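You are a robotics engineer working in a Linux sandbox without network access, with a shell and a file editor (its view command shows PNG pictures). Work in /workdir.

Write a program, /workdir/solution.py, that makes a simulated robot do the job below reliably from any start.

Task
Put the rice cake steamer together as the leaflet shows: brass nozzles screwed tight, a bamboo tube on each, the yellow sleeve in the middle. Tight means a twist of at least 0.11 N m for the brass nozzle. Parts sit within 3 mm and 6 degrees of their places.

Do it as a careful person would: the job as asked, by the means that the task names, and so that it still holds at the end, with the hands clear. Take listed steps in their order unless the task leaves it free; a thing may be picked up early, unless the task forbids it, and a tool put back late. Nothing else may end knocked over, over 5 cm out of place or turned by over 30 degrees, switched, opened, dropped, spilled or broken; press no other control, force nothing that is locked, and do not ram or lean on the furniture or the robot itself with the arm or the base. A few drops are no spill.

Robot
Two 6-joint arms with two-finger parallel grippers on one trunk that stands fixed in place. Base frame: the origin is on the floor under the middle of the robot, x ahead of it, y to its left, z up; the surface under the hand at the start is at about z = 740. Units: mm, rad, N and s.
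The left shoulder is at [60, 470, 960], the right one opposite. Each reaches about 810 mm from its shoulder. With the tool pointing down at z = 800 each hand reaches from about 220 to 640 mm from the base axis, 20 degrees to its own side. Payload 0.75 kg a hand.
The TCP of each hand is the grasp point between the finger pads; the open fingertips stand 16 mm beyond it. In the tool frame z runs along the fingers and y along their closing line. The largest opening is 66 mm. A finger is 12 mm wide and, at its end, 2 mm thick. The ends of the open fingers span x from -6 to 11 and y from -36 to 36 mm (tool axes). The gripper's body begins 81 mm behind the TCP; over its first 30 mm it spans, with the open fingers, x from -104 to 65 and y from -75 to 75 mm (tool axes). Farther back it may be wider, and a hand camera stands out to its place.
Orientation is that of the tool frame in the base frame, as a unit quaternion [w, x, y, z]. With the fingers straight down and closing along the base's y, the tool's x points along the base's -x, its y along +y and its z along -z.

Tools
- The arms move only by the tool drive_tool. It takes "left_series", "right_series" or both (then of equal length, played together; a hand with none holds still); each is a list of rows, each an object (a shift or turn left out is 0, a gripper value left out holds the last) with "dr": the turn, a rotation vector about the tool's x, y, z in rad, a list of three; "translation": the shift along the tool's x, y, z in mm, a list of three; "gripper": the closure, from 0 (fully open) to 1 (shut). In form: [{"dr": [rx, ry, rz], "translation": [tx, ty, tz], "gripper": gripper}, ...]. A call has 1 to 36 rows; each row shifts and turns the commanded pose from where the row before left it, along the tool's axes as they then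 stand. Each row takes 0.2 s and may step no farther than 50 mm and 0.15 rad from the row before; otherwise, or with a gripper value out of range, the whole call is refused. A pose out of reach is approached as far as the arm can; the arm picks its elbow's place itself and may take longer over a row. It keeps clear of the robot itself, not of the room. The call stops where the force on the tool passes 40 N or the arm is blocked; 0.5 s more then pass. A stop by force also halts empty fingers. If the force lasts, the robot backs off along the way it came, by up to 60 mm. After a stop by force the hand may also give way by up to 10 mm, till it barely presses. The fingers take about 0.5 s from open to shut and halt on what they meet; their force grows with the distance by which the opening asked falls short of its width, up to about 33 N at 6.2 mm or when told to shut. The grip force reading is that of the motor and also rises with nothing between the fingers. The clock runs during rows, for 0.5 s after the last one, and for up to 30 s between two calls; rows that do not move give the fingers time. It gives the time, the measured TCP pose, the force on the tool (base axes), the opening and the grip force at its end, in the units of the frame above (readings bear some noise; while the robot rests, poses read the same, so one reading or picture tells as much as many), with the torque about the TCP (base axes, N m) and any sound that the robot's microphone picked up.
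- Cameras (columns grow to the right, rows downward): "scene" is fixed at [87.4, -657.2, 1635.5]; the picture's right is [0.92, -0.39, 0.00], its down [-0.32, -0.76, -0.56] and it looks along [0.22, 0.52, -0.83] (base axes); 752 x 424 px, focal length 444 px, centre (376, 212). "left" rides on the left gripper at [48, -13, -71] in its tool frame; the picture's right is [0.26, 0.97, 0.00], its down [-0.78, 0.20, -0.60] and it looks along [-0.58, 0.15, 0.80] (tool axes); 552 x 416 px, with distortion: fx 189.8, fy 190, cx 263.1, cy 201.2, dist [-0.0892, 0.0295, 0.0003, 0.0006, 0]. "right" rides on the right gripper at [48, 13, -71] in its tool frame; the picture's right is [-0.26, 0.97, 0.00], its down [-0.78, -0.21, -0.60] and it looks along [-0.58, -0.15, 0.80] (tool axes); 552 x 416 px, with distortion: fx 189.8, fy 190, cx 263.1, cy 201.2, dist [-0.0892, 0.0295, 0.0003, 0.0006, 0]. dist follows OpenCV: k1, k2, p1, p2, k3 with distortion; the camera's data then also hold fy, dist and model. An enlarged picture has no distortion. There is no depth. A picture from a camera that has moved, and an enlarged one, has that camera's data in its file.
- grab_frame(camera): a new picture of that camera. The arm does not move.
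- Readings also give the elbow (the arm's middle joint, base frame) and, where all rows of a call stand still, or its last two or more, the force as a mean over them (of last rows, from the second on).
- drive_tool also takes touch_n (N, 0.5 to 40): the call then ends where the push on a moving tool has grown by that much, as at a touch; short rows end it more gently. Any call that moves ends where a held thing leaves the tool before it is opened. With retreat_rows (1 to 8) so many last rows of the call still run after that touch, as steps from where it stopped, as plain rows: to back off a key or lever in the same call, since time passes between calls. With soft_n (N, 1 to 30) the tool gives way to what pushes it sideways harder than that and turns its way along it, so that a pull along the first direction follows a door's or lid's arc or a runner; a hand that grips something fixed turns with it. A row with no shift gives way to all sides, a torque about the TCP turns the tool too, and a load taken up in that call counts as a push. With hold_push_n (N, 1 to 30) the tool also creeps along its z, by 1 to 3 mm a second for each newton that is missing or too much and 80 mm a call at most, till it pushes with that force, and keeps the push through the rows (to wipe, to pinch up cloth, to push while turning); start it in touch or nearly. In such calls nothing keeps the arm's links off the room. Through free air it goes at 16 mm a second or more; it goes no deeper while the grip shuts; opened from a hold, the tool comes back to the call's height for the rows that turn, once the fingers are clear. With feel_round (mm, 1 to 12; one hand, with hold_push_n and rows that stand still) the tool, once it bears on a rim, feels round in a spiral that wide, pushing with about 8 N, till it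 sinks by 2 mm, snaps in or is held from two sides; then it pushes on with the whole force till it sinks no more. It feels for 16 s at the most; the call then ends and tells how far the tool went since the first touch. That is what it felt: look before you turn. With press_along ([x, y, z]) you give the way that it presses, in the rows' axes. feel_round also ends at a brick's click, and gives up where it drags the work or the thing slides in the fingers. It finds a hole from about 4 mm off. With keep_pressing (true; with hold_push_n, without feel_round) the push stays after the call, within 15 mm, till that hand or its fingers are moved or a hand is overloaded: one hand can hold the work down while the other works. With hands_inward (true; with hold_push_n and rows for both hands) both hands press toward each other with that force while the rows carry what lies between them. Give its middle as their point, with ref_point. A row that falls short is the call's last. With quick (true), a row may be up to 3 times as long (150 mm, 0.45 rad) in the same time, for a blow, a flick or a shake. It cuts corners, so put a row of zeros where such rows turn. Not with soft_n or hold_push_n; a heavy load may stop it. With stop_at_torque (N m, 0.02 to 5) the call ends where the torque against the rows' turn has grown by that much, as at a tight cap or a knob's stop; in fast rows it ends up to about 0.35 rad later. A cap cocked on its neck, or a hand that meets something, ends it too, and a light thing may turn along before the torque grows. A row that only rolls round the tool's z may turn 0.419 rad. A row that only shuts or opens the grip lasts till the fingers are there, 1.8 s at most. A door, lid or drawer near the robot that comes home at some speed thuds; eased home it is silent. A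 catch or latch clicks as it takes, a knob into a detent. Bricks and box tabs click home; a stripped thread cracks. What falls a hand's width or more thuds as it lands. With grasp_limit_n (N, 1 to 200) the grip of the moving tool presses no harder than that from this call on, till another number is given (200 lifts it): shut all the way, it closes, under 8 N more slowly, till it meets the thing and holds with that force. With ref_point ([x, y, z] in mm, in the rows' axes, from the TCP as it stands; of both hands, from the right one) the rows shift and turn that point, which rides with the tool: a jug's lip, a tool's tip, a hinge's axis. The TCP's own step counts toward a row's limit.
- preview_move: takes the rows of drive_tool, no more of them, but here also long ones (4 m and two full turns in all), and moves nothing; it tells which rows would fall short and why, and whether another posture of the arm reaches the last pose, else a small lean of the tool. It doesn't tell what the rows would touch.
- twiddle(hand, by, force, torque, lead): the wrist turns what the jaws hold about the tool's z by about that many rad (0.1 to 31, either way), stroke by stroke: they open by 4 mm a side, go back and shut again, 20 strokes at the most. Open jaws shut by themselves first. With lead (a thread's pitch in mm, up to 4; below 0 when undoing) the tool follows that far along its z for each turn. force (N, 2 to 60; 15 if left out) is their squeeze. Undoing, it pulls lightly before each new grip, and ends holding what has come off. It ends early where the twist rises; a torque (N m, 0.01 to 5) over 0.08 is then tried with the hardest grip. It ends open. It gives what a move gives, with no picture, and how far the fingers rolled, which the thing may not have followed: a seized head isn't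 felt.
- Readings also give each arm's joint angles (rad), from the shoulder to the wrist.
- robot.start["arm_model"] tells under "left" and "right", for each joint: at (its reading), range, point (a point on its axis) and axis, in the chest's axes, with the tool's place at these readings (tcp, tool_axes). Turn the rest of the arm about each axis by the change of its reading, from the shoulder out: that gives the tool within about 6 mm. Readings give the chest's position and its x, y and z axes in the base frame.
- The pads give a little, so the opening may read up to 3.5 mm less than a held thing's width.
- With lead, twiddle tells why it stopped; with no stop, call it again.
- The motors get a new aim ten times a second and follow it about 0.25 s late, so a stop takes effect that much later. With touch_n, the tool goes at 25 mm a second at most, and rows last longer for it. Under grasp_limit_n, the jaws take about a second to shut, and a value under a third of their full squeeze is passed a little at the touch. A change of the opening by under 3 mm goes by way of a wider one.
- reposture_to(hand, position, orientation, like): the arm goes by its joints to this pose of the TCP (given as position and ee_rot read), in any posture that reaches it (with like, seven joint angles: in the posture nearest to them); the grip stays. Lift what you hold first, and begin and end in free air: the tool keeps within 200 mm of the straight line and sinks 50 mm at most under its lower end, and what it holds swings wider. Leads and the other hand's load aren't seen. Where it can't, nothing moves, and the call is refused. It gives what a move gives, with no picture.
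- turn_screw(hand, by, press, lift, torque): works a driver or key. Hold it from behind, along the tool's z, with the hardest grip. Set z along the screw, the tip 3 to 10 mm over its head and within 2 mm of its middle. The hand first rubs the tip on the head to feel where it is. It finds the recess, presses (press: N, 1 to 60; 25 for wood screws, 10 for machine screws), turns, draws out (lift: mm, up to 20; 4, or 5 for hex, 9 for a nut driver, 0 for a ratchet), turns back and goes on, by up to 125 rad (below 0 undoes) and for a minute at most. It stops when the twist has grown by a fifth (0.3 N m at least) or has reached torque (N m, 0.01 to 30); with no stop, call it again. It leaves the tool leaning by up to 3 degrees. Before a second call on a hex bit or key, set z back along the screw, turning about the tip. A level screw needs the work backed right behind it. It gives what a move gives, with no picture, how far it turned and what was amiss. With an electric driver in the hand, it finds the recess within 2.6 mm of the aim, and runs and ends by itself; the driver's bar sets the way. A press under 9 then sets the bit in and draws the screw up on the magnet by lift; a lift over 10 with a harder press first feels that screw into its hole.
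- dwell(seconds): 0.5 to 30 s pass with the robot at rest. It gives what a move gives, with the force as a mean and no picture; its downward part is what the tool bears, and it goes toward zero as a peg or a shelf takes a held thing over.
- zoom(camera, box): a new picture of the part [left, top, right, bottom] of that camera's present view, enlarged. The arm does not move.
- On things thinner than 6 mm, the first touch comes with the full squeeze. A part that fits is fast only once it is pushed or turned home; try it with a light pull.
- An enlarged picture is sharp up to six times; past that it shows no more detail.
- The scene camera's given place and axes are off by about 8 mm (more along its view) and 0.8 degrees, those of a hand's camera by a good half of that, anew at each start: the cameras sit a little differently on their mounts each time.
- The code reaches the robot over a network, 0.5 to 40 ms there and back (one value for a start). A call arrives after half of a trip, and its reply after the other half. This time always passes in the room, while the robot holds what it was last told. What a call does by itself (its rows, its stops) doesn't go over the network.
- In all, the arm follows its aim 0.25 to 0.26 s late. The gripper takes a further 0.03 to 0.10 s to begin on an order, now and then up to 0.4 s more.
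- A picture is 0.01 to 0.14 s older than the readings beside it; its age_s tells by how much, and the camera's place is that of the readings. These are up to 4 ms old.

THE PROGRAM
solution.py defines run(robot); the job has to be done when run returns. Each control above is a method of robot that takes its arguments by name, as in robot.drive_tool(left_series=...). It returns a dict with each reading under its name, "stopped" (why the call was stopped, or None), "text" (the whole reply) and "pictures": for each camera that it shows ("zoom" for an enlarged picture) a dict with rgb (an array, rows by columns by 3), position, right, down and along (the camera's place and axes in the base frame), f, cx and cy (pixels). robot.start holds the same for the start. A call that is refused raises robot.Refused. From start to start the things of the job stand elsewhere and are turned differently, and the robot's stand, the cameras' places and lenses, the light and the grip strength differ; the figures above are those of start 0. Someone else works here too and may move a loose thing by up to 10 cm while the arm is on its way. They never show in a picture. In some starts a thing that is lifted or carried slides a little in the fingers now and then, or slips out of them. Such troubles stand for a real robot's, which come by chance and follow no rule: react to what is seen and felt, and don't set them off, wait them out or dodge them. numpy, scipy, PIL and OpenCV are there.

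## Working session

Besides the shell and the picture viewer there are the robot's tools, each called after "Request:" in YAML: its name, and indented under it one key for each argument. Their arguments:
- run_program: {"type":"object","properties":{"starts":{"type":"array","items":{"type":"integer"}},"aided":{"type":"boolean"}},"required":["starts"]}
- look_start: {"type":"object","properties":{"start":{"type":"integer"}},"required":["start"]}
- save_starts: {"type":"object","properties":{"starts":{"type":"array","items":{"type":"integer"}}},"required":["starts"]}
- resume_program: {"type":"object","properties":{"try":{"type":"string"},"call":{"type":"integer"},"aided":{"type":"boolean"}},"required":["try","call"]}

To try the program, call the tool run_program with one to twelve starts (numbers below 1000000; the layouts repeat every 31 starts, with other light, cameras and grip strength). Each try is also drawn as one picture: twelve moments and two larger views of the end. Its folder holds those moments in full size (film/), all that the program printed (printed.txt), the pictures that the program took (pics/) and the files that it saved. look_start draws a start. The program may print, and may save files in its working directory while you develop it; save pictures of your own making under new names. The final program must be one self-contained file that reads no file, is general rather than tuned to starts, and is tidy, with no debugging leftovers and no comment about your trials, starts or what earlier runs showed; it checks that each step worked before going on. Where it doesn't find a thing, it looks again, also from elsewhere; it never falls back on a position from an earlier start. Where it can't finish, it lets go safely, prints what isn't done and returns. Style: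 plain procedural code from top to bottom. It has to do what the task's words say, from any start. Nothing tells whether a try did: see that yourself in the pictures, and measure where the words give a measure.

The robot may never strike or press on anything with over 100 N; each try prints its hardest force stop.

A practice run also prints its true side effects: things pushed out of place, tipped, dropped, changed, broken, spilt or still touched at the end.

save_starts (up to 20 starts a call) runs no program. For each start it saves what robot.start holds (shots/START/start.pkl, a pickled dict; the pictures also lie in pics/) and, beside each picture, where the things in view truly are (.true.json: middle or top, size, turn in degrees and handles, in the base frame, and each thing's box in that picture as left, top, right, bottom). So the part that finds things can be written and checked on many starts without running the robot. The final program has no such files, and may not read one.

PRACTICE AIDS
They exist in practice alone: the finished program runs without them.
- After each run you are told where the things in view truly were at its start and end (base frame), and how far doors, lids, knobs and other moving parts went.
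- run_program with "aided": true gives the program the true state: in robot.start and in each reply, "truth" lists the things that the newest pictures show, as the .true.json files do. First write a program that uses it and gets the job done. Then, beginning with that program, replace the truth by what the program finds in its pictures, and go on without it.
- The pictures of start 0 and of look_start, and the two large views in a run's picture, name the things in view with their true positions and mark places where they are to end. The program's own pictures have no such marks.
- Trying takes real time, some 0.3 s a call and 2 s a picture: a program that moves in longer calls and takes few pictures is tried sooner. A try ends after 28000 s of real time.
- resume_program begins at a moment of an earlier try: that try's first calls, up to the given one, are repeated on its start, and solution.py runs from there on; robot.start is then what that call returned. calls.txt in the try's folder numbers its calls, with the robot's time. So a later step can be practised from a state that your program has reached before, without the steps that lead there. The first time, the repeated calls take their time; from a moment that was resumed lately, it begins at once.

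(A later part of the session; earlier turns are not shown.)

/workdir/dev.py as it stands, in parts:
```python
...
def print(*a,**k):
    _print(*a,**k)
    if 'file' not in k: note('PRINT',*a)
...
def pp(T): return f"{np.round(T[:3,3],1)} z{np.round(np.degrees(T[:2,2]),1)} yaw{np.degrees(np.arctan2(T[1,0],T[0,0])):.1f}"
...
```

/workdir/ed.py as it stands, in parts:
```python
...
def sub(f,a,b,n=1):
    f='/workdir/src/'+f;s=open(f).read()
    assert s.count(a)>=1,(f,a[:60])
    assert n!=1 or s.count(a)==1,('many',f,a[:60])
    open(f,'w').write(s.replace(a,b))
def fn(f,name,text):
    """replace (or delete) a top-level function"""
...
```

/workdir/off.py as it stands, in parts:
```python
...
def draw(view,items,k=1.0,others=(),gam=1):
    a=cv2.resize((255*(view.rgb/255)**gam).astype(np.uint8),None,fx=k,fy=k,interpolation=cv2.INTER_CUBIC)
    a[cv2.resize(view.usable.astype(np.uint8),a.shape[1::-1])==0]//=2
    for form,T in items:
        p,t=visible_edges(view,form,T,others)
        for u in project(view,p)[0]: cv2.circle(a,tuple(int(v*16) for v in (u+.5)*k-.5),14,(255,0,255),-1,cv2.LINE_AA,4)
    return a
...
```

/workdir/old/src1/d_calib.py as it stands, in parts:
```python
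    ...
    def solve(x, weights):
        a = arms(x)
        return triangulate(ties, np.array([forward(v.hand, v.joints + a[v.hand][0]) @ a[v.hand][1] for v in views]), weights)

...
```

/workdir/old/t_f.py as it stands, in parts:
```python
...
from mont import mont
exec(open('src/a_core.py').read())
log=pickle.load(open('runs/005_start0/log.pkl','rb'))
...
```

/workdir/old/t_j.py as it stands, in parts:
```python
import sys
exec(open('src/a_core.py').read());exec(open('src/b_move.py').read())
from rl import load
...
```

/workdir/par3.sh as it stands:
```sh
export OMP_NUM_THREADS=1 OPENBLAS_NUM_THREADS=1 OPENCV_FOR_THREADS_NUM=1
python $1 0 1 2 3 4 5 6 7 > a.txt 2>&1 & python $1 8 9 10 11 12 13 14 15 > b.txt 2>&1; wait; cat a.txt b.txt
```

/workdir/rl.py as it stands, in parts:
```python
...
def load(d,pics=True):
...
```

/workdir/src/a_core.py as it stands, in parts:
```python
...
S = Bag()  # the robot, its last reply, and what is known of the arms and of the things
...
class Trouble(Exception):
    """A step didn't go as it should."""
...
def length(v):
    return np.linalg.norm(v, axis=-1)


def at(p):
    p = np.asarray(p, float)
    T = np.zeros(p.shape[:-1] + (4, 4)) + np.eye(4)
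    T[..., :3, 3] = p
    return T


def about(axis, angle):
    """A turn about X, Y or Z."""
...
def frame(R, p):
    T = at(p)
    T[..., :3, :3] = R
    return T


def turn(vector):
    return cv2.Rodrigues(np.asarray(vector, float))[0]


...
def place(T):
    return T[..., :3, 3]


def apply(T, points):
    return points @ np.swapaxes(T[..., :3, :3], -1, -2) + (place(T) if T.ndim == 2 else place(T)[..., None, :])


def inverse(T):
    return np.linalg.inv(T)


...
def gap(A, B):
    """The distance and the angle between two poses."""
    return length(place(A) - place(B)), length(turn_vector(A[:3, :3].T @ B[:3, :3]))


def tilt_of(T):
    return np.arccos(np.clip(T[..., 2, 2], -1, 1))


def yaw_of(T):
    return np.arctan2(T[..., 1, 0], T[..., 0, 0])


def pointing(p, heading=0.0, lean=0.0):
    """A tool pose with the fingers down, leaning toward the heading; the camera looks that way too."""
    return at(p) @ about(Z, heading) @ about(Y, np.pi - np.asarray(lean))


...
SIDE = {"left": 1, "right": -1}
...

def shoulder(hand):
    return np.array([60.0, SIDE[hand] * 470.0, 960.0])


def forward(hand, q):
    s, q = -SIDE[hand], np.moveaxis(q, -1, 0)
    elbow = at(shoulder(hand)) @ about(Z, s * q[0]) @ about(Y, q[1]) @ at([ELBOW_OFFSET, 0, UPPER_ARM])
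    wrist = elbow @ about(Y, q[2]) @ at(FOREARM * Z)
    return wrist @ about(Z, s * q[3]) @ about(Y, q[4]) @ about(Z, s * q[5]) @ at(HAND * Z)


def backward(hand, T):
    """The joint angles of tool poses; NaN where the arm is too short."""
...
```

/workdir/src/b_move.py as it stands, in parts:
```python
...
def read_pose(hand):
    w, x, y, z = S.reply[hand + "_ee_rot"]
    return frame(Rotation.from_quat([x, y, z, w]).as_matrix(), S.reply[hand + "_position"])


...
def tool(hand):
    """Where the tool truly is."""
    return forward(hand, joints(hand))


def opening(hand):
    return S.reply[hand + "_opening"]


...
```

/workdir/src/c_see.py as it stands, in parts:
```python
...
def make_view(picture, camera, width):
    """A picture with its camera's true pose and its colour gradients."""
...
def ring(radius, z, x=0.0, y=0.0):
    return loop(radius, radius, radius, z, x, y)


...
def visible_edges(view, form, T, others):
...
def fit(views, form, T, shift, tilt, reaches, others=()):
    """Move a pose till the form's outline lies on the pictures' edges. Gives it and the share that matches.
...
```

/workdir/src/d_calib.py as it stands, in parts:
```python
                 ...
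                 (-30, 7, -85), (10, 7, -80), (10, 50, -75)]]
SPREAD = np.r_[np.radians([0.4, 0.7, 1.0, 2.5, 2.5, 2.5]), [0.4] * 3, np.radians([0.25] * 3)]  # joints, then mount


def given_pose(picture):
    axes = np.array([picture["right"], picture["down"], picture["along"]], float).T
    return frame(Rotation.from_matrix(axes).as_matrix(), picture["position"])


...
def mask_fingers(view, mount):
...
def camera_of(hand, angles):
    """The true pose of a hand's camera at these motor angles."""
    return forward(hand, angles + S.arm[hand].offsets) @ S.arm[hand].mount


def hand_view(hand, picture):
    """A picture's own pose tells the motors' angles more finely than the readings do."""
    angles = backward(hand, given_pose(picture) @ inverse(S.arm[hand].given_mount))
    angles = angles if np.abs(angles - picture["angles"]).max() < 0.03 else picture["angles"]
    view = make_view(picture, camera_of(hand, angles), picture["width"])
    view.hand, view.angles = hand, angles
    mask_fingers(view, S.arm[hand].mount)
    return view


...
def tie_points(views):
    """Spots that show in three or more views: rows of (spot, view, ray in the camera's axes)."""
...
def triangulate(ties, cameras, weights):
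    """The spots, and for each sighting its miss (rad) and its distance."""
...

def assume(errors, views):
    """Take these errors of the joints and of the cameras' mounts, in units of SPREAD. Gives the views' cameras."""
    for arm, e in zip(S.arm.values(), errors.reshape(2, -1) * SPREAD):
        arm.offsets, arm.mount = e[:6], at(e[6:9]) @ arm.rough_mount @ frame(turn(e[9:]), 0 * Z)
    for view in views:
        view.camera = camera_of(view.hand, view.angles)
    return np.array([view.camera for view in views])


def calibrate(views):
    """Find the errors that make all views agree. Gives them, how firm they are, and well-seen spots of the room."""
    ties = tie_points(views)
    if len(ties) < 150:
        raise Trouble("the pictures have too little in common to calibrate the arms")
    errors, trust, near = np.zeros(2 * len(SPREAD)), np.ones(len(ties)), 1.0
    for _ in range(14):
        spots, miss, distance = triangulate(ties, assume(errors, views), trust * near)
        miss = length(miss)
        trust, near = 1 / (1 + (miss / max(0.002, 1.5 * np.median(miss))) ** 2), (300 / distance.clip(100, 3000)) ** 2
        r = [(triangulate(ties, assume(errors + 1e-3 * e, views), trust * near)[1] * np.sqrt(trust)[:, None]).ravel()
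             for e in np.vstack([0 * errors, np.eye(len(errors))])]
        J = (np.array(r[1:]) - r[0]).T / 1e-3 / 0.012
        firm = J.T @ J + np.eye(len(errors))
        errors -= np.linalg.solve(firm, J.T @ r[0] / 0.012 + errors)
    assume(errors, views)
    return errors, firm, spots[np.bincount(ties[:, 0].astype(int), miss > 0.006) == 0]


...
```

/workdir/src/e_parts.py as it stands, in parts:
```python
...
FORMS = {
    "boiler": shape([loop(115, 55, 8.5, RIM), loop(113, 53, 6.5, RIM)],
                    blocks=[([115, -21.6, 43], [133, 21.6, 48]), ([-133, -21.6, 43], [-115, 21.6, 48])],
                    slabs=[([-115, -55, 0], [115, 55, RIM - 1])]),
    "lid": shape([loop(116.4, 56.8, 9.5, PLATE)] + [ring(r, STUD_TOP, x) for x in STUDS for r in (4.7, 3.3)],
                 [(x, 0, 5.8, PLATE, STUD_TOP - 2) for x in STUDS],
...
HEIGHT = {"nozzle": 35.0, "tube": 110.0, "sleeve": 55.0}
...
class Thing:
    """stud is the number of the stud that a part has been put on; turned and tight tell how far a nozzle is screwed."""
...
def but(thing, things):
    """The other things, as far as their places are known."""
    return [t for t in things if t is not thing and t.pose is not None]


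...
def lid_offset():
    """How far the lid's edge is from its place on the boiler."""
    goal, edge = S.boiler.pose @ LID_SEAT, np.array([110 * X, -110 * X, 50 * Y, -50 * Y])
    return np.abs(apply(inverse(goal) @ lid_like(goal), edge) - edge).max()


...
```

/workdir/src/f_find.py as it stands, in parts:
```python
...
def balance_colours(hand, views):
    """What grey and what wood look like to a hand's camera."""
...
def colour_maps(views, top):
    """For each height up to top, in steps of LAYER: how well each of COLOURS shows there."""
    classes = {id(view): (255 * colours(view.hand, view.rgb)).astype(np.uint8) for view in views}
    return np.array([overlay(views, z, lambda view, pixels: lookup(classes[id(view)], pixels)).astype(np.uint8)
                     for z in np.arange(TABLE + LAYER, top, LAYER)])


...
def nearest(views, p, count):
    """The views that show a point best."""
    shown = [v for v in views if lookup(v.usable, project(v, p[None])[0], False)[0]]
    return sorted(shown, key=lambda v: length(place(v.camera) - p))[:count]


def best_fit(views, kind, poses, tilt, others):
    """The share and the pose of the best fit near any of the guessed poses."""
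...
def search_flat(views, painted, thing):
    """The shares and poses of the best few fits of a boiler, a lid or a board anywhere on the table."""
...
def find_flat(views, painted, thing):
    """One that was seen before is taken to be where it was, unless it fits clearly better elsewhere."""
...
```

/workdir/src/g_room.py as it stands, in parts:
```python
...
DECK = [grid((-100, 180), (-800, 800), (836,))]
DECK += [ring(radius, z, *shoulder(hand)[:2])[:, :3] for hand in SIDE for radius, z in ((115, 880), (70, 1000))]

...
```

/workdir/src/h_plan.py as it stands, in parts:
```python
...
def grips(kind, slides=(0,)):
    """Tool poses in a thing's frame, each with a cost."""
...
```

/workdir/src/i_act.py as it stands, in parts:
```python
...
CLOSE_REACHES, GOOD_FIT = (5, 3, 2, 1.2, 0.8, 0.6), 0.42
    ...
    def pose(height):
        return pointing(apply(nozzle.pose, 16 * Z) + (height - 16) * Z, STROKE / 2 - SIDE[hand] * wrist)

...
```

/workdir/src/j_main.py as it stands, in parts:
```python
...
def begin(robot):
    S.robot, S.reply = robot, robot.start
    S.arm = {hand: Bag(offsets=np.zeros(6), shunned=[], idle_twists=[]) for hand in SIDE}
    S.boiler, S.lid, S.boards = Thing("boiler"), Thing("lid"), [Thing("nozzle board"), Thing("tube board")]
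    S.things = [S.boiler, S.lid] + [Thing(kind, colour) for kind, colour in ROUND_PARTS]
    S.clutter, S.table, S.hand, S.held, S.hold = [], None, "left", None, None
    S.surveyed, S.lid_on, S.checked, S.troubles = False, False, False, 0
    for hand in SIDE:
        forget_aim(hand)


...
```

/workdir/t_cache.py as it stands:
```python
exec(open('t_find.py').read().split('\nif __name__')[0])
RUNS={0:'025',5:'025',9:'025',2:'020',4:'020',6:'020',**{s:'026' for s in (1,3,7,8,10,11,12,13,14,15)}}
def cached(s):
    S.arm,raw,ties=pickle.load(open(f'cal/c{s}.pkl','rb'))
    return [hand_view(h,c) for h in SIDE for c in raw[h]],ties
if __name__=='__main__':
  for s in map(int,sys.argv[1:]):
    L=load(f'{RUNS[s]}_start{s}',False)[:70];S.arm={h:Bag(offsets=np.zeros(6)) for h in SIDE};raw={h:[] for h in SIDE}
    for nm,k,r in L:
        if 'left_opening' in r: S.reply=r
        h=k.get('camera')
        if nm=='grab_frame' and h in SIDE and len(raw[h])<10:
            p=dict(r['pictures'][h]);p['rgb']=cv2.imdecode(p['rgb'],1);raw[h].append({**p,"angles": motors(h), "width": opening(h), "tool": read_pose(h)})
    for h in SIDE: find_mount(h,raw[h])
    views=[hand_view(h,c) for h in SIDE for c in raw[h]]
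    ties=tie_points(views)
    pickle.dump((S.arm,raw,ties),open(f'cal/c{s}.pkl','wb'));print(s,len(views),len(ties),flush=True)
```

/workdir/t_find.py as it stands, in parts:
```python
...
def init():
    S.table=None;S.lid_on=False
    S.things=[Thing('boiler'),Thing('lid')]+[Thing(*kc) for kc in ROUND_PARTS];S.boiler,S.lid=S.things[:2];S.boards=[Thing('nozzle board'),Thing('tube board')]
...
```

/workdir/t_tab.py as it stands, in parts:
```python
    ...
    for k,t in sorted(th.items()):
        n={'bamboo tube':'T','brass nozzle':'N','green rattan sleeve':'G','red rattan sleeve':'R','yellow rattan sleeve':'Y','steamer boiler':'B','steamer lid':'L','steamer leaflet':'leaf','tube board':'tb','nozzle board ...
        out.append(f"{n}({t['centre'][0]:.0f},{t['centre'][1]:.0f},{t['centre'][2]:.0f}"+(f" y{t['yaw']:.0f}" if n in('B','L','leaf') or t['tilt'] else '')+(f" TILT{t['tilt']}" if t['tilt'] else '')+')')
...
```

```bash
cd /workdir && cat ed.py && cat > e3.py <<'E'
from ed import *
sub('src/a_core.py','''def shoulder(hand):
    return np.array([60.0, SIDE[hand] * 470.0, 960.0])
''','''def shoulder(hand):
    return np.array([60.0, SIDE[hand] * 470.0, 960.0]) + S.arm[hand].shift
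''')
fn('src/b_move.py','motors','''def finer(hand, angles, reckoned):
    """The motors' angles, refined by a tool pose that the robot has reckoned from them."""
    fine = backward(hand, at(S.arm[hand].shift) @ reckoned)
    return fine if np.abs(fine - angles).max() < 0.03 else angles


def motors(hand):
    return finer(hand, np.array(S.reply[hand + "_joint angles"])[[0, 1, 3, 4, 5, 6]], read_pose(hand))
''')
fn('src/d_calib.py','hand_view','''def hand_view(hand, picture):
    angles = finer(hand, picture["angles"], given_pose(picture) @ inverse(S.arm[hand].given_mount))
    view = make_view(picture, camera_of(hand, angles), picture["width"])
    view.hand, view.angles = hand, angles
    mask_fingers(view, S.arm[hand].mount)
    return view
''')
sub('src/d_calib.py','''SPREAD = np.r_[np.radians([0.4, 0.7, 1.0, 2.5, 2.5, 2.5]), [0.4] * 3, np.radians([0.25] * 3)]  # joints, then mount
''','''# The likely size of an arm's errors: of its joints, of its camera's place and turn, and of its shoulder's place.
SPREAD = np.r_[np.radians([0.12, 0.25, 0.25, 2.5, 1.5, 3]), [0.4] * 3, np.radians([0.2] * 3), 0.7, 0.7, 1.2]
WITH_FOREARM = np.array([-0.325, -0.1, 0, 0, 0, 0])  # errors that go with an error in the forearm's roll
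''')
fn('src/d_calib.py','assume','''def assume(errors, views):
    """Take these errors, in units of SPREAD, and give the views' cameras.

    However large the joints' errors are, the TCP reads nearly true over the table in front of its shoulder."""
    for (hand, arm), e in zip(S.arm.items(), errors.reshape(2, -1) * SPREAD):
        arm.offsets, arm.shift, T = e[:6] + e[3] * WITH_FOREARM, 0 * Z, pointing([280, SIDE[hand] * 455, 800])
        arm.shift = e[12:] + place(T - forward(hand, backward(hand, T) + arm.offsets))
        arm.mount = at(e[6:9]) @ arm.rough_mount @ frame(turn(e[9:12]), 0 * Z)
    for view in views:
        view.camera = camera_of(view.hand, view.angles)
    return np.array([view.camera for view in views])
''')
s=open('src/d_calib.py').read()
s=s[:s.index('def calibrate(')]+'''def calibrate(views):
    """Find the errors that make all views agree. Gives the well-seen spots of the room."""
    ties = tie_points(views)
    if len(ties) < 150:
        raise Trouble("the pictures have too little in common to calibrate the arms")
    errors, trust, near = np.zeros(2 * len(SPREAD)), np.ones(len(ties)), 1.0
    for _ in range(14):
        spots, miss, distance = triangulate(ties, assume(errors, views), trust * near)
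        miss = length(miss)
        trust, near = 1 / (1 + (miss / max(0.002, 1.5 * np.median(miss))) ** 2), (300 / distance.clip(100, 3000)) ** 2
        r = [(triangulate(ties, assume(errors + 1e-3 * e, views), trust * near)[1] * np.sqrt(trust)[:, None]).ravel()
             for e in np.vstack([0 * errors, np.eye(len(errors))])]
        J = (np.array(r[1:]) - r[0]).T / 1e-3 / 0.012
        errors -= np.linalg.solve(J.T @ J + np.eye(len(errors)), J.T @ r[0] / 0.012 + errors)
    assume(errors, views)
    return spots[np.bincount(ties[:, 0].astype(int), miss > 0.006) == 0]
'''
open('src/d_calib.py','w').write(s)
sub('src/g_room.py','''DECK += [ring(radius, z, *shoulder(hand)[:2])[:, :3] for hand in SIDE for radius, z in ((115, 880), (70, 1000))]''','''DECK += [ring(radius, z, 60, y)[:, :3] for y in (-470, 470) for radius, z in ((115, 880), (70, 1000))]''')
sub('src/j_main.py','Bag(offsets=np.zeros(6), shunned','Bag(offsets=np.zeros(6), shift=np.zeros(3), shunned')
E
python e3.py && cat > t_close.py <<'E'
exec(open('t_cache.py').read().split('\nif __name__')[0])
import re,os
_c=cached
def cached(s):
    S.arm,raw,ties=pickle.load(open(f'cal/c{s}.pkl','rb'))
    for a in S.arm.values(): a.shift=np.zeros(3);a.shunned=[];a.idle_twists=[]
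    return [hand_view(h,c) for h in SIDE for c in raw[h]],ties
def calibrated(s):
    global tie_points
    views,ties=cached(s);tie_points=lambda v:ties
    spots=calibrate(views)
    for h in SIDE:
        balance_colours(h,views);v=next(v for v in views if v.hand==h)
        S.arm[h].blank = Bag(camera=np.eye(4), f=v.f, centre=v.centre, lens=v.lens, usable=v.usable)
    return views,spots
CZ={'boiler':32.5,'lid':14.5,'nozzle':17.5,'tube':55,'sleeve':27.5}
def view_at(L,n):
    name,k,r=L[n];S.reply=L[n-1][2];h=k['camera'];pic=dict(r['pictures']['zoom'])
    pic['rgb']=cv2.imdecode(pic['rgb'],1) if pic['rgb'].ndim<3 else pic['rgb']
    return hand_view(h,{**pic,"angles": motors(h), "width": opening(h), "tool": read_pose(h)})
def closeups(run):
    L=load(run,False)
    for line in open(f'runs/{run}/trace.txt'):
        m=re.match(r'(\d+) \d+s +meas (\w+ )?(\w+) \[(.*?)\] z\[(.*?)\] yaw(\S+) d \[.*?\] (\S+) TRUE \[(.*?)\] (\S+) T(\d+)',line)
        if not m or float(m[7])<0.45 or int(m[10])>2: continue
        n=int(m[1]);v=view_at(L,n);c=np.array(m[8].split(','),float)
        yield Bag(n=n,view=v,kind=m[3],true=at(c-CZ[m[3]]*Z)@about(Z,D(float(m[9]))),old=np.array(m[4].split(),float),held=v.width<36 and m[3]!='nozzle' or v.width<20)
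if __name__=='__main__':
  for s in map(int,sys.argv[1:]):
    if RUNS[s]=='020': continue
    views,spots=calibrated(s);z=spots[(abs(spots[:,2]-742)<6)&(spots[:,0]>250)&(spots[:,0]<700),2];z=z[z<745]
    R={}
    for c in closeups(f'{RUNS[s]}_start{s}'):
        if c.kind=='boiler' and c.view.width<20: continue
        T,sh=fit([c.view],FORMS[c.kind],c.true,(3,3,3),(1,1,2*(c.kind not in HEIGHT)),CLOSE_REACHES[2:])
        if sh>0.5: R.setdefault(c.kind,[]).append(apply(T,CZ[c.kind]*Z)-apply(c.true,CZ[c.kind]*Z))
    print(s,f'table {np.median(z):.1f} ({len(z)})',*[f'{k} {len(r)} xy {np.sqrt((np.array(r)[:,:2]**2).sum(1).mean()):.1f} z {np.mean(r,0)[2]:.1f}+-{np.std(r,0)[2]:.1f};' for k,r in sorted(R.items())],flush=True)
E
time sh par3.sh t_close.py
```

```text
import re
def sub(f,a,b,n=1):
    f='/workdir/src/'+f;s=open(f).read()
    assert s.count(a)>=1,(f,a[:60])
    assert n!=1 or s.count(a)==1,('many',f,a[:60])
    open(f,'w').write(s.replace(a,b))
def fn(f,name,text):
    """replace (or delete) a top-level function"""
    f='/workdir/src/'+f;s=open(f).read()
    m=re.search(r'^def '+name+r'\(.*?(?=^\S|\Z)',s.replace('\ndef '+name+'(','\ndef '+name+'(',1),re.S|re.M)
    i=s.index('\ndef '+name+'(')+1
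    m=re.search(r'\n\n\n(?=\S)',s[i:]);j=i+m.end() if m else len(s)
    text=text.strip('\n')
    s=s[:i]+((text+('\n\n\n' if m else '\n')) if text else '')+s[j:]
    open(f,'w').write(s.rstrip('\n')+'\n')
python3.13: can't open file '/workdir/t_close.py': [Errno 2] No such file or directory
python3.13: can't open file '/workdir/t_close.py': [Errno 2] No such file or directoryTraceback (most recent call last):
  File "/workdir/e3.py", line 2, in <module>
    sub('src/a_core.py','''def shoulder(hand):
    ~~~^^^^^^^^^^^^^^^^^^^^^^^^^^^^^^^^^^^^^^^
        return np.array([60.0, SIDE[hand] * 470.0, 960.0])
        ^^^^^^^^^^^^^^^^^^^^^^^^^^^^^^^^^^^^^^^^^^^^^^^^^^
    ''','''def shoulder(hand):
    ^^^^^^^^^^^^^^^^^^^^^^^^^^
        return np.array([60.0, SIDE[hand] * 470.0, 960.0]) + S.arm[hand].shift
        ^^^^^^^^^^^^^^^^^^^^^^^^^^^^^^^^^^^^^^^^^^^^^^^^^^^^^^^^^^^^^^^^^^^^^^
    ''')
    ^^^^
  File "/workdir/ed.py", line 3, in sub
    f='/workdir/src/'+f;s=open(f).read()
                          ~~~~^^^
FileNotFoundError: [Errno 2] No such file or directory: '/workdir/src/src/a_core.py'

real	0m0.028s
user	0m0.045s
sys	0m0.002s
```

```bash
cd /workdir && sed -i "s#sub('src/#sub('#; s#fn('src/#fn('#" e3.py && python e3.py && cat > t_close.py <<'E'
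exec(open('t_cache.py').read().split('\nif __name__')[0])
import re,os
_c=cached
def cached(s):
    S.arm,raw,ties=pickle.load(open(f'cal/c{s}.pkl','rb'))
    for a in S.arm.values(): a.shift=np.zeros(3);a.shunned=[];a.idle_twists=[]
    return [hand_view(h,c) for h in SIDE for c in raw[h]],ties
def calibrated(s):
    global tie_points
    views,ties=cached(s);tie_points=lambda v:ties
    spots=calibrate(views)
    for h in SIDE:
        balance_colours(h,views);v=next(v for v in views if v.hand==h)
        S.arm[h].blank = Bag(camera=np.eye(4), f=v.f, centre=v.centre, lens=v.lens, usable=v.usable)
    return views,spots
CZ={'boiler':32.5,'lid':14.5,'nozzle':17.5,'tube':55,'sleeve':27.5}
def view_at(L,n):
    name,k,r=L[n];S.reply=L[n-1][2];h=k['camera'];pic=dict(r['pictures']['zoom'])
    pic['rgb']=cv2.imdecode(pic['rgb'],1) if pic['rgb'].ndim<3 else pic['rgb']
    return hand_view(h,{**pic,"angles": motors(h), "width": opening(h), "tool": read_pose(h)})
def closeups(run):
    L=load(run,False)
    for line in open(f'runs/{run}/trace.txt'):
        m=re.match(r'(\d+) \d+s +meas (\w+ )?(\w+) \[(.*?)\] z\[(.*?)\] yaw(\S+) d \[.*?\] (\S+) TRUE \[(.*?)\] (\S+) T(\d+)',line)
        if not m or float(m[7])<0.45 or int(m[10])>2: continue
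        n=int(m[1]);v=view_at(L,n);c=np.array(m[8].split(','),float)
        yield Bag(n=n,view=v,kind=m[3],true=at(c-CZ[m[3]]*Z)@about(Z,D(float(m[9]))),old=np.array(m[4].split(),float),held=v.width<36 and m[3]!='nozzle' or v.width<20)
if __name__=='__main__':
  for s in map(int,sys.argv[1:]):
    if RUNS[s]=='020': continue
    views,spots=calibrated(s);z=spots[(abs(spots[:,2]-742)<6)&(spots[:,0]>250)&(spots[:,0]<700),2];z=z[z<745]
    R={}
    for c in closeups(f'{RUNS[s]}_start{s}'):
        if c.kind=='boiler' and c.view.width<20: continue
        T,sh=fit([c.view],FORMS[c.kind],c.true,(3,3,3),(1,1,2*(c.kind not in HEIGHT)),CLOSE_REACHES[2:])
        if sh>0.5: R.setdefault(c.kind,[]).append(apply(T,CZ[c.kind]*Z)-apply(c.true,CZ[c.kind]*Z))
    print(s,f'table {np.median(z):.1f} ({len(z)})',*[f'{k} {len(r)} xy {np.sqrt((np.array(r)[:,:2]**2).sum(1).mean()):.1f} z {np.mean(r,0)[2]:.1f}+-{np.std(r,0)[2]:.1f};' for k,r in sorted(R.items())],flush=True)
E
time sh par3.sh t_close.py
```

```text
0 table 739.2 (17) boiler 2 xy 0.9 z -0.3+-0.7; lid 4 xy 1.3 z -0.2+-0.5; nozzle 27 xy 1.1 z -0.7+-0.6; sleeve 9 xy 0.8 z -0.2+-0.3; tube 12 xy 1.0 z 0.6+-0.9;
1 table 742.1 (10) boiler 2 xy 1.3 z -0.6+-0.0; lid 4 xy 1.0 z 0.0+-0.8; nozzle 26 xy 1.0 z 0.2+-0.9; sleeve 6 xy 0.8 z -0.5+-0.5; tube 5 xy 0.6 z -0.0+-0.9;
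3 table 742.4 (16) boiler 2 xy 1.0 z -0.9+-0.9; lid 5 xy 0.9 z -0.2+-0.8; nozzle 23 xy 1.2 z -0.4+-1.0; sleeve 6 xy 1.1 z 0.6+-0.8; tube 7 xy 0.7 z 0.1+-1.0;
5 table 741.2 (21) boiler 2 xy 1.1 z -0.6+-0.3; lid 4 xy 1.2 z -0.1+-0.8; nozzle 28 xy 1.4 z -0.1+-0.4; sleeve 8 xy 1.0 z 0.4+-0.6; tube 16 xy 1.1 z 0.3+-0.6;
7 table 740.6 (11) boiler 2 xy 1.4 z -0.8+-0.0; lid 8 xy 1.5 z -0.2+-0.4; nozzle 18 xy 1.4 z -0.6+-0.6;
8 table 741.2 (8) boiler 1 xy 0.4 z -0.1+-0.0; lid 4 xy 1.4 z -0.8+-0.5; nozzle 14 xy 2.1 z -0.8+-0.6; sleeve 12 xy 1.1 z 0.1+-0.4; tube 13 xy 1.4 z 0.2+-0.8;
9 table 739.6 (26) boiler 1 xy 0.7 z -0.2+-0.0; lid 3 xy 0.9 z -0.8+-1.4; nozzle 28 xy 1.3 z -1.1+-0.7; sleeve 13 xy 1.4 z 0.1+-0.4; tube 11 xy 1.0 z 0.2+-0.8;
10 table 739.4 (12) lid 5 xy 1.1 z 0.6+-0.8; nozzle 25 xy 1.1 z -0.4+-0.7; sleeve 6 xy 1.2 z -0.2+-0.6; tube 9 xy 0.9 z 0.2+-0.7;
11 table 740.5 (9) boiler 2 xy 1.1 z -1.2+-0.2; lid 7 xy 1.1 z 0.5+-0.6; nozzle 16 xy 1.5 z 0.2+-0.6; sleeve 6 xy 1.5 z 0.5+-0.5; tube 11 xy 1.0 z -0.1+-0.7;
12 table 741.5 (35) boiler 2 xy 1.0 z -0.6+-0.3; lid 6 xy 0.7 z -0.7+-0.9; nozzle 29 xy 1.6 z -0.2+-0.8; sleeve 7 xy 1.2 z 0.5+-0.6; tube 8 xy 0.9 z 0.4+-0.7;
13 table 741.4 (8) boiler 2 xy 0.6 z -0.2+-0.1; lid 4 xy 0.7 z -0.5+-0.5; nozzle 28 xy 1.4 z -0.7+-0.9; sleeve 6 xy 1.5 z 0.1+-0.7; tube 12 xy 1.3 z 0.3+-0.7;
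14 table 741.3 (13) boiler 2 xy 0.5 z -0.9+-0.1; lid 5 xy 1.1 z 0.3+-0.5; nozzle 29 xy 1.1 z -0.1+-0.4; sleeve 9 xy 0.8 z 0.1+-0.4; tube 9 xy 0.6 z 0.9+-0.8;
15 table 742.2 (25) boiler 2 xy 1.4 z -0.2+-0.3; lid 4 xy 1.1 z 1.0+-0.5; nozzle 17 xy 1.7 z -1.0+-0.6; sleeve 5 xy 1.8 z 0.1+-0.8; tube 9 xy 1.0 z 0.4+-0.9;
real	0m29.605s
user	0m46.749s
sys	0m1.317s
```

```bash
cd /workdir && cat > t_seat.py <<'E'
exec(open('t_close.py').read().split('\nif __name__')[0])
def tr_of(L,n,name):
    u=[u for u in L[n][2]['truth'] if u['name']==name]
    return u[0] if u else None
def pose_of(u,kind): return at(np.array(u['centre'])-CZ[kind]*Z)@about(Z,D(u['yaw']))
def scene(L,n):
    init();S.held=None;S.boards=[];S.things=S.things[:2]
    for u in L[n][2]['truth']:
        k=u['name'].split()[-1]
        if k in HEIGHT and u['tilt']<5: t=Thing(k);t.pose=pose_of(u,k);S.things.append(t)
if __name__=='__main__':
  ims=[]
  for s in map(int,sys.argv[1:]):
    if RUNS[s]=='020': continue
    calibrated(s)
    for run in (f'025_start{s}',f'026_start{s}'):
        if not os.path.exists('runs/'+run): continue
        L=load(run,False);out=[];k=0
        for line in open(f'runs/{run}/trace.txt'):
            m=re.match(r'(\d+) \d+s +(seated|meas boiler)',line)
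            if not m: continue
            n=int(m[1]);v=view_at(L,n);b,l=tr_of(L,n,'steamer boiler'),tr_of(L,n,'steamer lid');scene(L,n)
            if not b or not l: continue
            S.lid.pose,B=pose_of(l,'lid'),pose_of(b,'boiler');B[2,3]=740
            if m[2]=='seated' and k<4:
                k+=1
                S.lid.pose,sh=fit([v],S.lid.form,S.lid.pose,(4,4,2),(2,2,3),CLOSE_REACHES,but(S.lid,S.things))
                g=at([*place(S.lid.pose)[:2],740])@about(Z,yaw_of(S.lid.pose))
                T,sh2=max((fit([v],S.boiler.form,g@at(d*Y),(4,4,0.7),(0,0,0.5),CLOSE_REACHES,but(S.boiler,S.things)) for d in (0,-7,7)),key=lambda r:r[1])
                S.boiler.pose=T;t=visible_edges(v,S.boiler.form,g,but(S.boiler,S.things))[1];few=np.linalg.eigvalsh(t[:,:2].T@t[:,:2])[0]
                out.append(f'{n}: true {length(np.subtract(b["centre"],l["centre"])[:2]):.0f}/{l["centre"][2]-811:.0f} got {lid_offset():.1f} {apply(inverse(T),place(S.lid.pose)-57*Z).round(1)} T{np.degrees(tilt_of(S.lid.pose)):.1f} sh {sh:.2f} {sh2:.2f} few {few:.0f}')
            elif m[2]!='seated' and v.width<12:
                S.lid.pose=tool(v.hand)@inverse(min(grips('lid')[0],key=lambda G:gap(tool(v.hand)@inverse(G),S.lid.pose)[0]+30*min(gap(tool(v.hand)@inverse(G),S.lid.pose@about(Z,a))[1] for a in (0,np.pi))))
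                r=[]
                for d in ((0,0,0),(1.5,0,0),(-1.5,0,0),(0,2,0)):
                    T,sh=fit([v],S.boiler.form,at(d)@B,(3,3,0.7),(0,0,3),CLOSE_REACHES,but(S.boiler,S.things));r.append(f'{place(T-B).round(1)}{sh:.2f}')
                out.append(f'{n}: INHAND '+' '.join(dict.fromkeys(r)))
        print(run,*out,sep='\n   ',flush=True)
E
time sh par3.sh t_seat.py | sed 's/  */ /g;s/-0\. /0 /g;s/\[ /[/g'
```

```text
025_start0
 99: INHAND [1. -0.3 0 ]0.58 [1.1 -0.2 0 ]0.58 [1. -0.3 0. ]0.58
 124: true 1/0 got 1.6 [-1.5 0.6 -0.1] T0.6 sh 0.72 0.83 few 8
 710: true 0/0 got 0.7 [-0.6 0.6 -0.3] T0.3 sh 0.79 0.78 few 8
025_start1
 94: INHAND [0.2 -1.2 -0.2]0.71 [0.3 -1.3 0.1]0.70 [-0.1 -1.1 -0.6]0.74 [1. 1.2 -0.2]0.57
 121: true 0/0 got 1.7 [1.7 0.4 -1.1] T0.2 sh 0.64 0.66 few 12
 654: true 0/0 got 1.7 [-1.4 0.8 1.5] T0.2 sh 0.75 0.75 few 11
 752: true 0/0 got 1.8 [0.1 0. 1.3] T0.3 sh 0.67 0.72 few -0
 848: true 0/0 got 1.8 [-1.2 -0.5 1.7] T0.1 sh 0.68 0.82 few 7
026_start1
 105: INHAND [0 -1.4 -0.1]0.80 [0. -1.4 0 ]0.80 [-0.1 -1.3 -0.2]0.82 [-0.1 -1.4 -0.1]0.81
 127: true 0/0 got 1.5 [1.1 -0.7 -1.3] T0.2 sh 0.68 0.64 few 12
 606: true 1/0 got 7.1 [-0.6 -7. 1.2] T0.4 sh 0.74 0.59 few 0
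 807: true 1/0 got 2.7 [-2.6 0.6 -1.4] T0.6 sh 0.72 0.53 few 1
 983: true 0/0 got 1.2 [1.2 -0.1 -0.5] T0.3 sh 0.68 0.78 few 8
026_start3
 132: INHAND [1.4 -1. 0 ]0.62 [1.8 -1.5 0.1]0.63 [0.3 -1.7 0 ]0.59 [1. 1.3 0. ]0.53
 157: true 1/0 got 1.4 [0 0.3 -0.9] T0.6 sh 0.60 0.80 few 8
 374: true 0/0 got 1.7 [-1. -0.5 0.4] T0.7 sh 0.58 0.69 few 12
 872: true 0/0 got 1.9 [0.9 -1.4 1.3] T0.3 sh 0.75 0.82 few 8
025_start5
 165: INHAND [1.1 -0.1 0.5]0.69 [1.2 -0.1 0.5]0.69 [-2.3 -0.8 0 ]0.49 [0.7 1.9 0.3]0.54
 185: true 0/0 got 1.3 [-0.5 -1.2 0.5] T0.7 sh 0.61 0.80 few 7
 822: true 1/0 got 1.4 [0.5 -0.2 1. ] T0.5 sh 0.69 0.80 few 8
026_start7
 96: INHAND [2.1 -0.4 -0.3]0.55 [2.2 -0.4 -0.3]0.55 [0. -0.4 -0.1]0.48 [1.8 1.5 -0.3]0.43
 120: true 1/0 got 2.5 [2.5 0.8 0.1] T0.1 sh 0.60 0.44 few 7
 478: true 1/0 got 4.5 [-1.8 -4.2 1.2] T0.4 sh 0.58 0.79 few 7
 553: true 1/0 got 1.6 [1.5 -0.1 -0.5] T0.4 sh 0.62 0.40 few 8
 627: true 1/0 got 1.9 [-1.8 -0.8 1.2] T0.2 sh 0.59 0.77 few 7
025_start8
 225: INHAND [-0.2 0.2 0.4]0.58 [0.2 0.2 0.4]0.54
 247: true 1/0 got 2.3 [2.3 -0.1 0.4] T0.3 sh 0.61 0.70 few 12
 968: true 1/0 got 2.2 [2.1 -0.7 -0.4] T0.1 sh 0.70 0.70 few 12
 1040: true 1/0 got 2.2 [2.2 0.4 -0.2] T0.1 sh 0.73 0.81 few 8
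026_start8
 335: INHAND [-0.4 0.6 0.8]0.55 [0.6 0.5 -0.1]0.45 [-1.1 0.5 -0.1]0.49 [-0.4 0.6 0.7]0.55
 359: true 3/5 got 8.2 [2.5 0.5 4.9] T3.7 sh 0.58 0.65 few 12
 363: true 3/5 got 6.3 [2.3 -6.1 4.4] T2.0 sh 0.36 0.30 few 3
 367: true 3/5 got 6.3 [2.1 0.5 3. ] T3.8 sh 0.62 0.46 few 2
 381: INHAND [-0.3 -0.4 0. ]0.81 [-0.2 -0.4 0.1]0.80 [-0.3 -0.3 0 ]0.80 [-0.3 1.6 0. ]0.60
 407: true 8/0 got 7.3 [3. 7.2 -1.5] T0.0 sh 0.70 0.62 few 3
025_start9
 176: INHAND [1.5 -0.2 -0.3]0.56 [1.7 -0.2 -0.2]0.56 [1.4 -0.2 -0.3]0.55 [1.1 2.1 -0.1]0.41
 199: true 1/0 got 2.0 [2. -1.2 0.2] T0.5 sh 0.63 0.72 few 12
 817: true 0/0 got 1.0 [0.6 0.9 -0.2] T0.3 sh 0.71 0.90 few 6
025_start10
 79: INHAND [1. -1.5 0.1]0.71 [1. -1.4 0.1]0.70 [0.9 0.7 0.2]0.69
 106: true 1/0 got 1.9 [-0.5 0.5 1.2] T0.5 sh 0.55 0.83 few 8
 442: true 1/0 got 2.1 [-2. -0.3 0.8] T0.2 sh 0.57 0.76 few 12
 646: true 1/0 got 1.9 [-0.4 -1.9 1.1] T0.2 sh 0.59 0.74 few 12
 872: true 0/0 got 1.7 [-0.5 -1.4 0.8] T0.7 sh 0.62 0.74 few 12
026_start10
 78: INHAND [1. -1.7 0.1]0.71 [0.9 -1.7 0.1]0.71 [0.9 0.4 0.2]0.69
 109: true 1/0 got 3.0 [-0.8 -0.7 2.4] T0.7 sh 0.57 0.86 few 6
 743: true 0/0 got 1.9 [-1.6 -0.4 1. ] T0.7 sh 0.63 0.73 few 12
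025_start11
 127: INHAND [0.4 -0.7 0 ]0.83 [0.4 -0.7 0. ]0.83 [0.4 -0.7 -0.1]0.82 [0.6 1.1 -0.1]0.66
 151: true 0/0 got 1.8 [1.7 -0.9 0.7] T0.3 sh 0.66 0.72 few 12
 345: true 1/0 got 2.0 [2. 0.2 0.4] T0.4 sh 0.66 0.74 few 12
 713: true 1/0 got 1.7 [1.7 0.3 0 ] T0.3 sh 0.72 0.70 few 12
 800: true 1/0 got 1.8 [-1.8 0 0 ] T0.4 sh 0.75 0.95 few 1
026_start11
 193: INHAND [-0.1 0.8 0 ]0.83 [0 0.8 0. ]0.83 [-0.1 0.9 -0.1]0.83
 215: true 1/0 got 1.9 [1.9 -0.2 0.8] T0.3 sh 0.64 0.73 few 12
 290: true 1/0 got 2.4 [2.4 -0.4 0.1] T0.4 sh 0.69 0.62 few 3
 931: true 1/0 got 0.7 [0.6 -0.2 0.1] T0.5 sh 0.71 0.80 few 9
026_start12
 205: INHAND [1.8 -0.4 -0.1]0.79 [1.9 -0.4 -0.1]0.79 [1.7 -0.4 -0.2]0.79 [1.8 -0.3 -0.2]0.79
 236: true 1/0 got 1.7 [-0.5 0.5 -0.9] T0.4 sh 0.73 0.45 few 8
 944: true 1/0 got 1.9 [1.6 -1.7 1.2] T0.4 sh 0.72 0.68 few 8
025_start13
 154: INHAND [2. -0.3 -0.1]0.65 [2.1 -0.4 -0.1]0.65 [-0.9 0.2 -0.1]0.55 [-0.4 0.7 0 ]0.46
 175: INHAND [0.2 -0.2 0. ]0.50 [2.8 -0.6 -0.1]0.60 [-0.1 -0.1 -0.1]0.54 [0.2 -0.2 0 ]0.50
026_start13
 152: INHAND [0.7 0.4 -0.1]0.61 [0.8 0.4 -0.1]0.61 [0.5 -1.1 -0.2]0.47
 181: true 1/0 got 0.9 [0.7 -0.8 -0.1] T0.4 sh 0.73 0.74 few 12
 819: true 0/0 got 1.3 [1.1 -1.1 -0.6] T0.3 sh 0.83 0.75 few 12
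025_start14
 124: INHAND [1.1 0.2 0. ]0.66 [1.1 0.1 0. ]0.66 [-0.2 -1.3 0 ]0.58 [1.1 0.2 -0.1]0.65
 211: INHAND [0.8 -1.1 0 ]0.75 [1.6 0 0 ]0.64 [-0.2 -1.3 0 ]0.72 [1.1 0.2 0 ]0.64
 234: true 0/0 got 0.9 [-0.8 0.3 0.7] T0.2 sh 0.79 0.78 few 12
 761: true 0/0 got 1.4 [-1.3 0.5 0.4] T0.1 sh 0.83 0.76 few 12
 829: true 0/0 got 1.5 [1.1 -1.4 0.3] T0.2 sh 0.68 0.79 few 10
 897: true 0/0 got 1.4 [-1.4 0.5 0.1] T0.4 sh 0.80 0.46 few 7
026_start14
 127: INHAND [0.3 -1.4 0.1]0.79 [0.8 0.1 0. ]0.66 [0.2 -1.4 0. ]0.79 [0.8 0.1 0 ]0.65
 148: true 0/0 got 1.3 [-1.2 1.3 0.4] T0.1 sh 0.74 0.79 few 11
 805: true 0/0 got 1.2 [-1.2 1. 0.8] T0.1 sh 0.83 0.81 few 9
025_start15
 127: INHAND [0.4 0 -0.1]0.67 [0.6 0. -0.1]0.67 [0.4 -0.1 -0.2]0.68 [0.7 2. -0.1]0.59
 151: true 1/0 got 1.8 [-0.5 0.2 1.1] T0.9 sh 0.61 0.71 few 11
 866: true 0/0 got 6.2 [0. 5.8 1.6] T0.3 sh 0.72 0.26 few -0
026_start15
 127: INHAND [1.7 1.7 -0.8]0.74 [2.7 1.4 0.4]0.78 [0.7 1.4 0.1]0.66 [1.7 1.8 -0.8]0.75
 152: true 1/0 got 1.7 [-1.5 -0.7 1.1] T0.7 sh 0.61 0.74 few 10
 789: true 0/0 got 2.0 [-2. -0.2 0.3] T0.4 sh 0.62 0.69 few 12
real	0m28.274s
user	0m40.235s
sys	0m3.734s
```

```bash
cd /workdir && cat > t_x.py <<'E'
exec(open('t_close.py').read().split('\nif __name__')[0])
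s=8
views,spots=calibrated(s);init();S.held=None
painted=colour_maps(views,865)
find_flat(views,painted,S.boiler)
for sh,T in search_flat(views,painted,S.lid): print(f'{sh:.2f}',pp(T))
T=at([494,313,750])@about(Z,D(-81))
vs=nearest(views,place(T),6)
print(fit(vs,FORMS['lid'],T,(2,2,2),(1,1,1),(2,1.5))[1],best_fit(views,'lid',[T],(3,3,3),[])[0])
ims=[draw(v,[(FORMS['lid'],T)]) for v in vs]
cv2.imwrite('m.png',np.vstack([np.hstack(ims[:3]),np.hstack(ims[3:])])[...,::-1])
E
python t_x.py
```

```text
0.50 [493.4 312.8 748.4] z[-1.5 -0.3] yaw99.4
0.49 [493.3 312.8 748.3] z[-1.4 -0.3] yaw99.4
0.15 [497.4 290.3 753.6] z[-5.8 -0.5] yaw99.3
0.50 [493.3 312.8 748.5] z[-1.4 -0.4] yaw99.4
0.12 [356.  243.6 814.3] z[-46.6 -24.8] yaw109.5
0.09 [337.2 219.2 804. ] z[ 2.  23.6] yaw96.6
0.13 [480.1 310.5 781.7] z[-48.3  -7.6] yaw99.3
0.4862538223482551 0.49092924259991877
```

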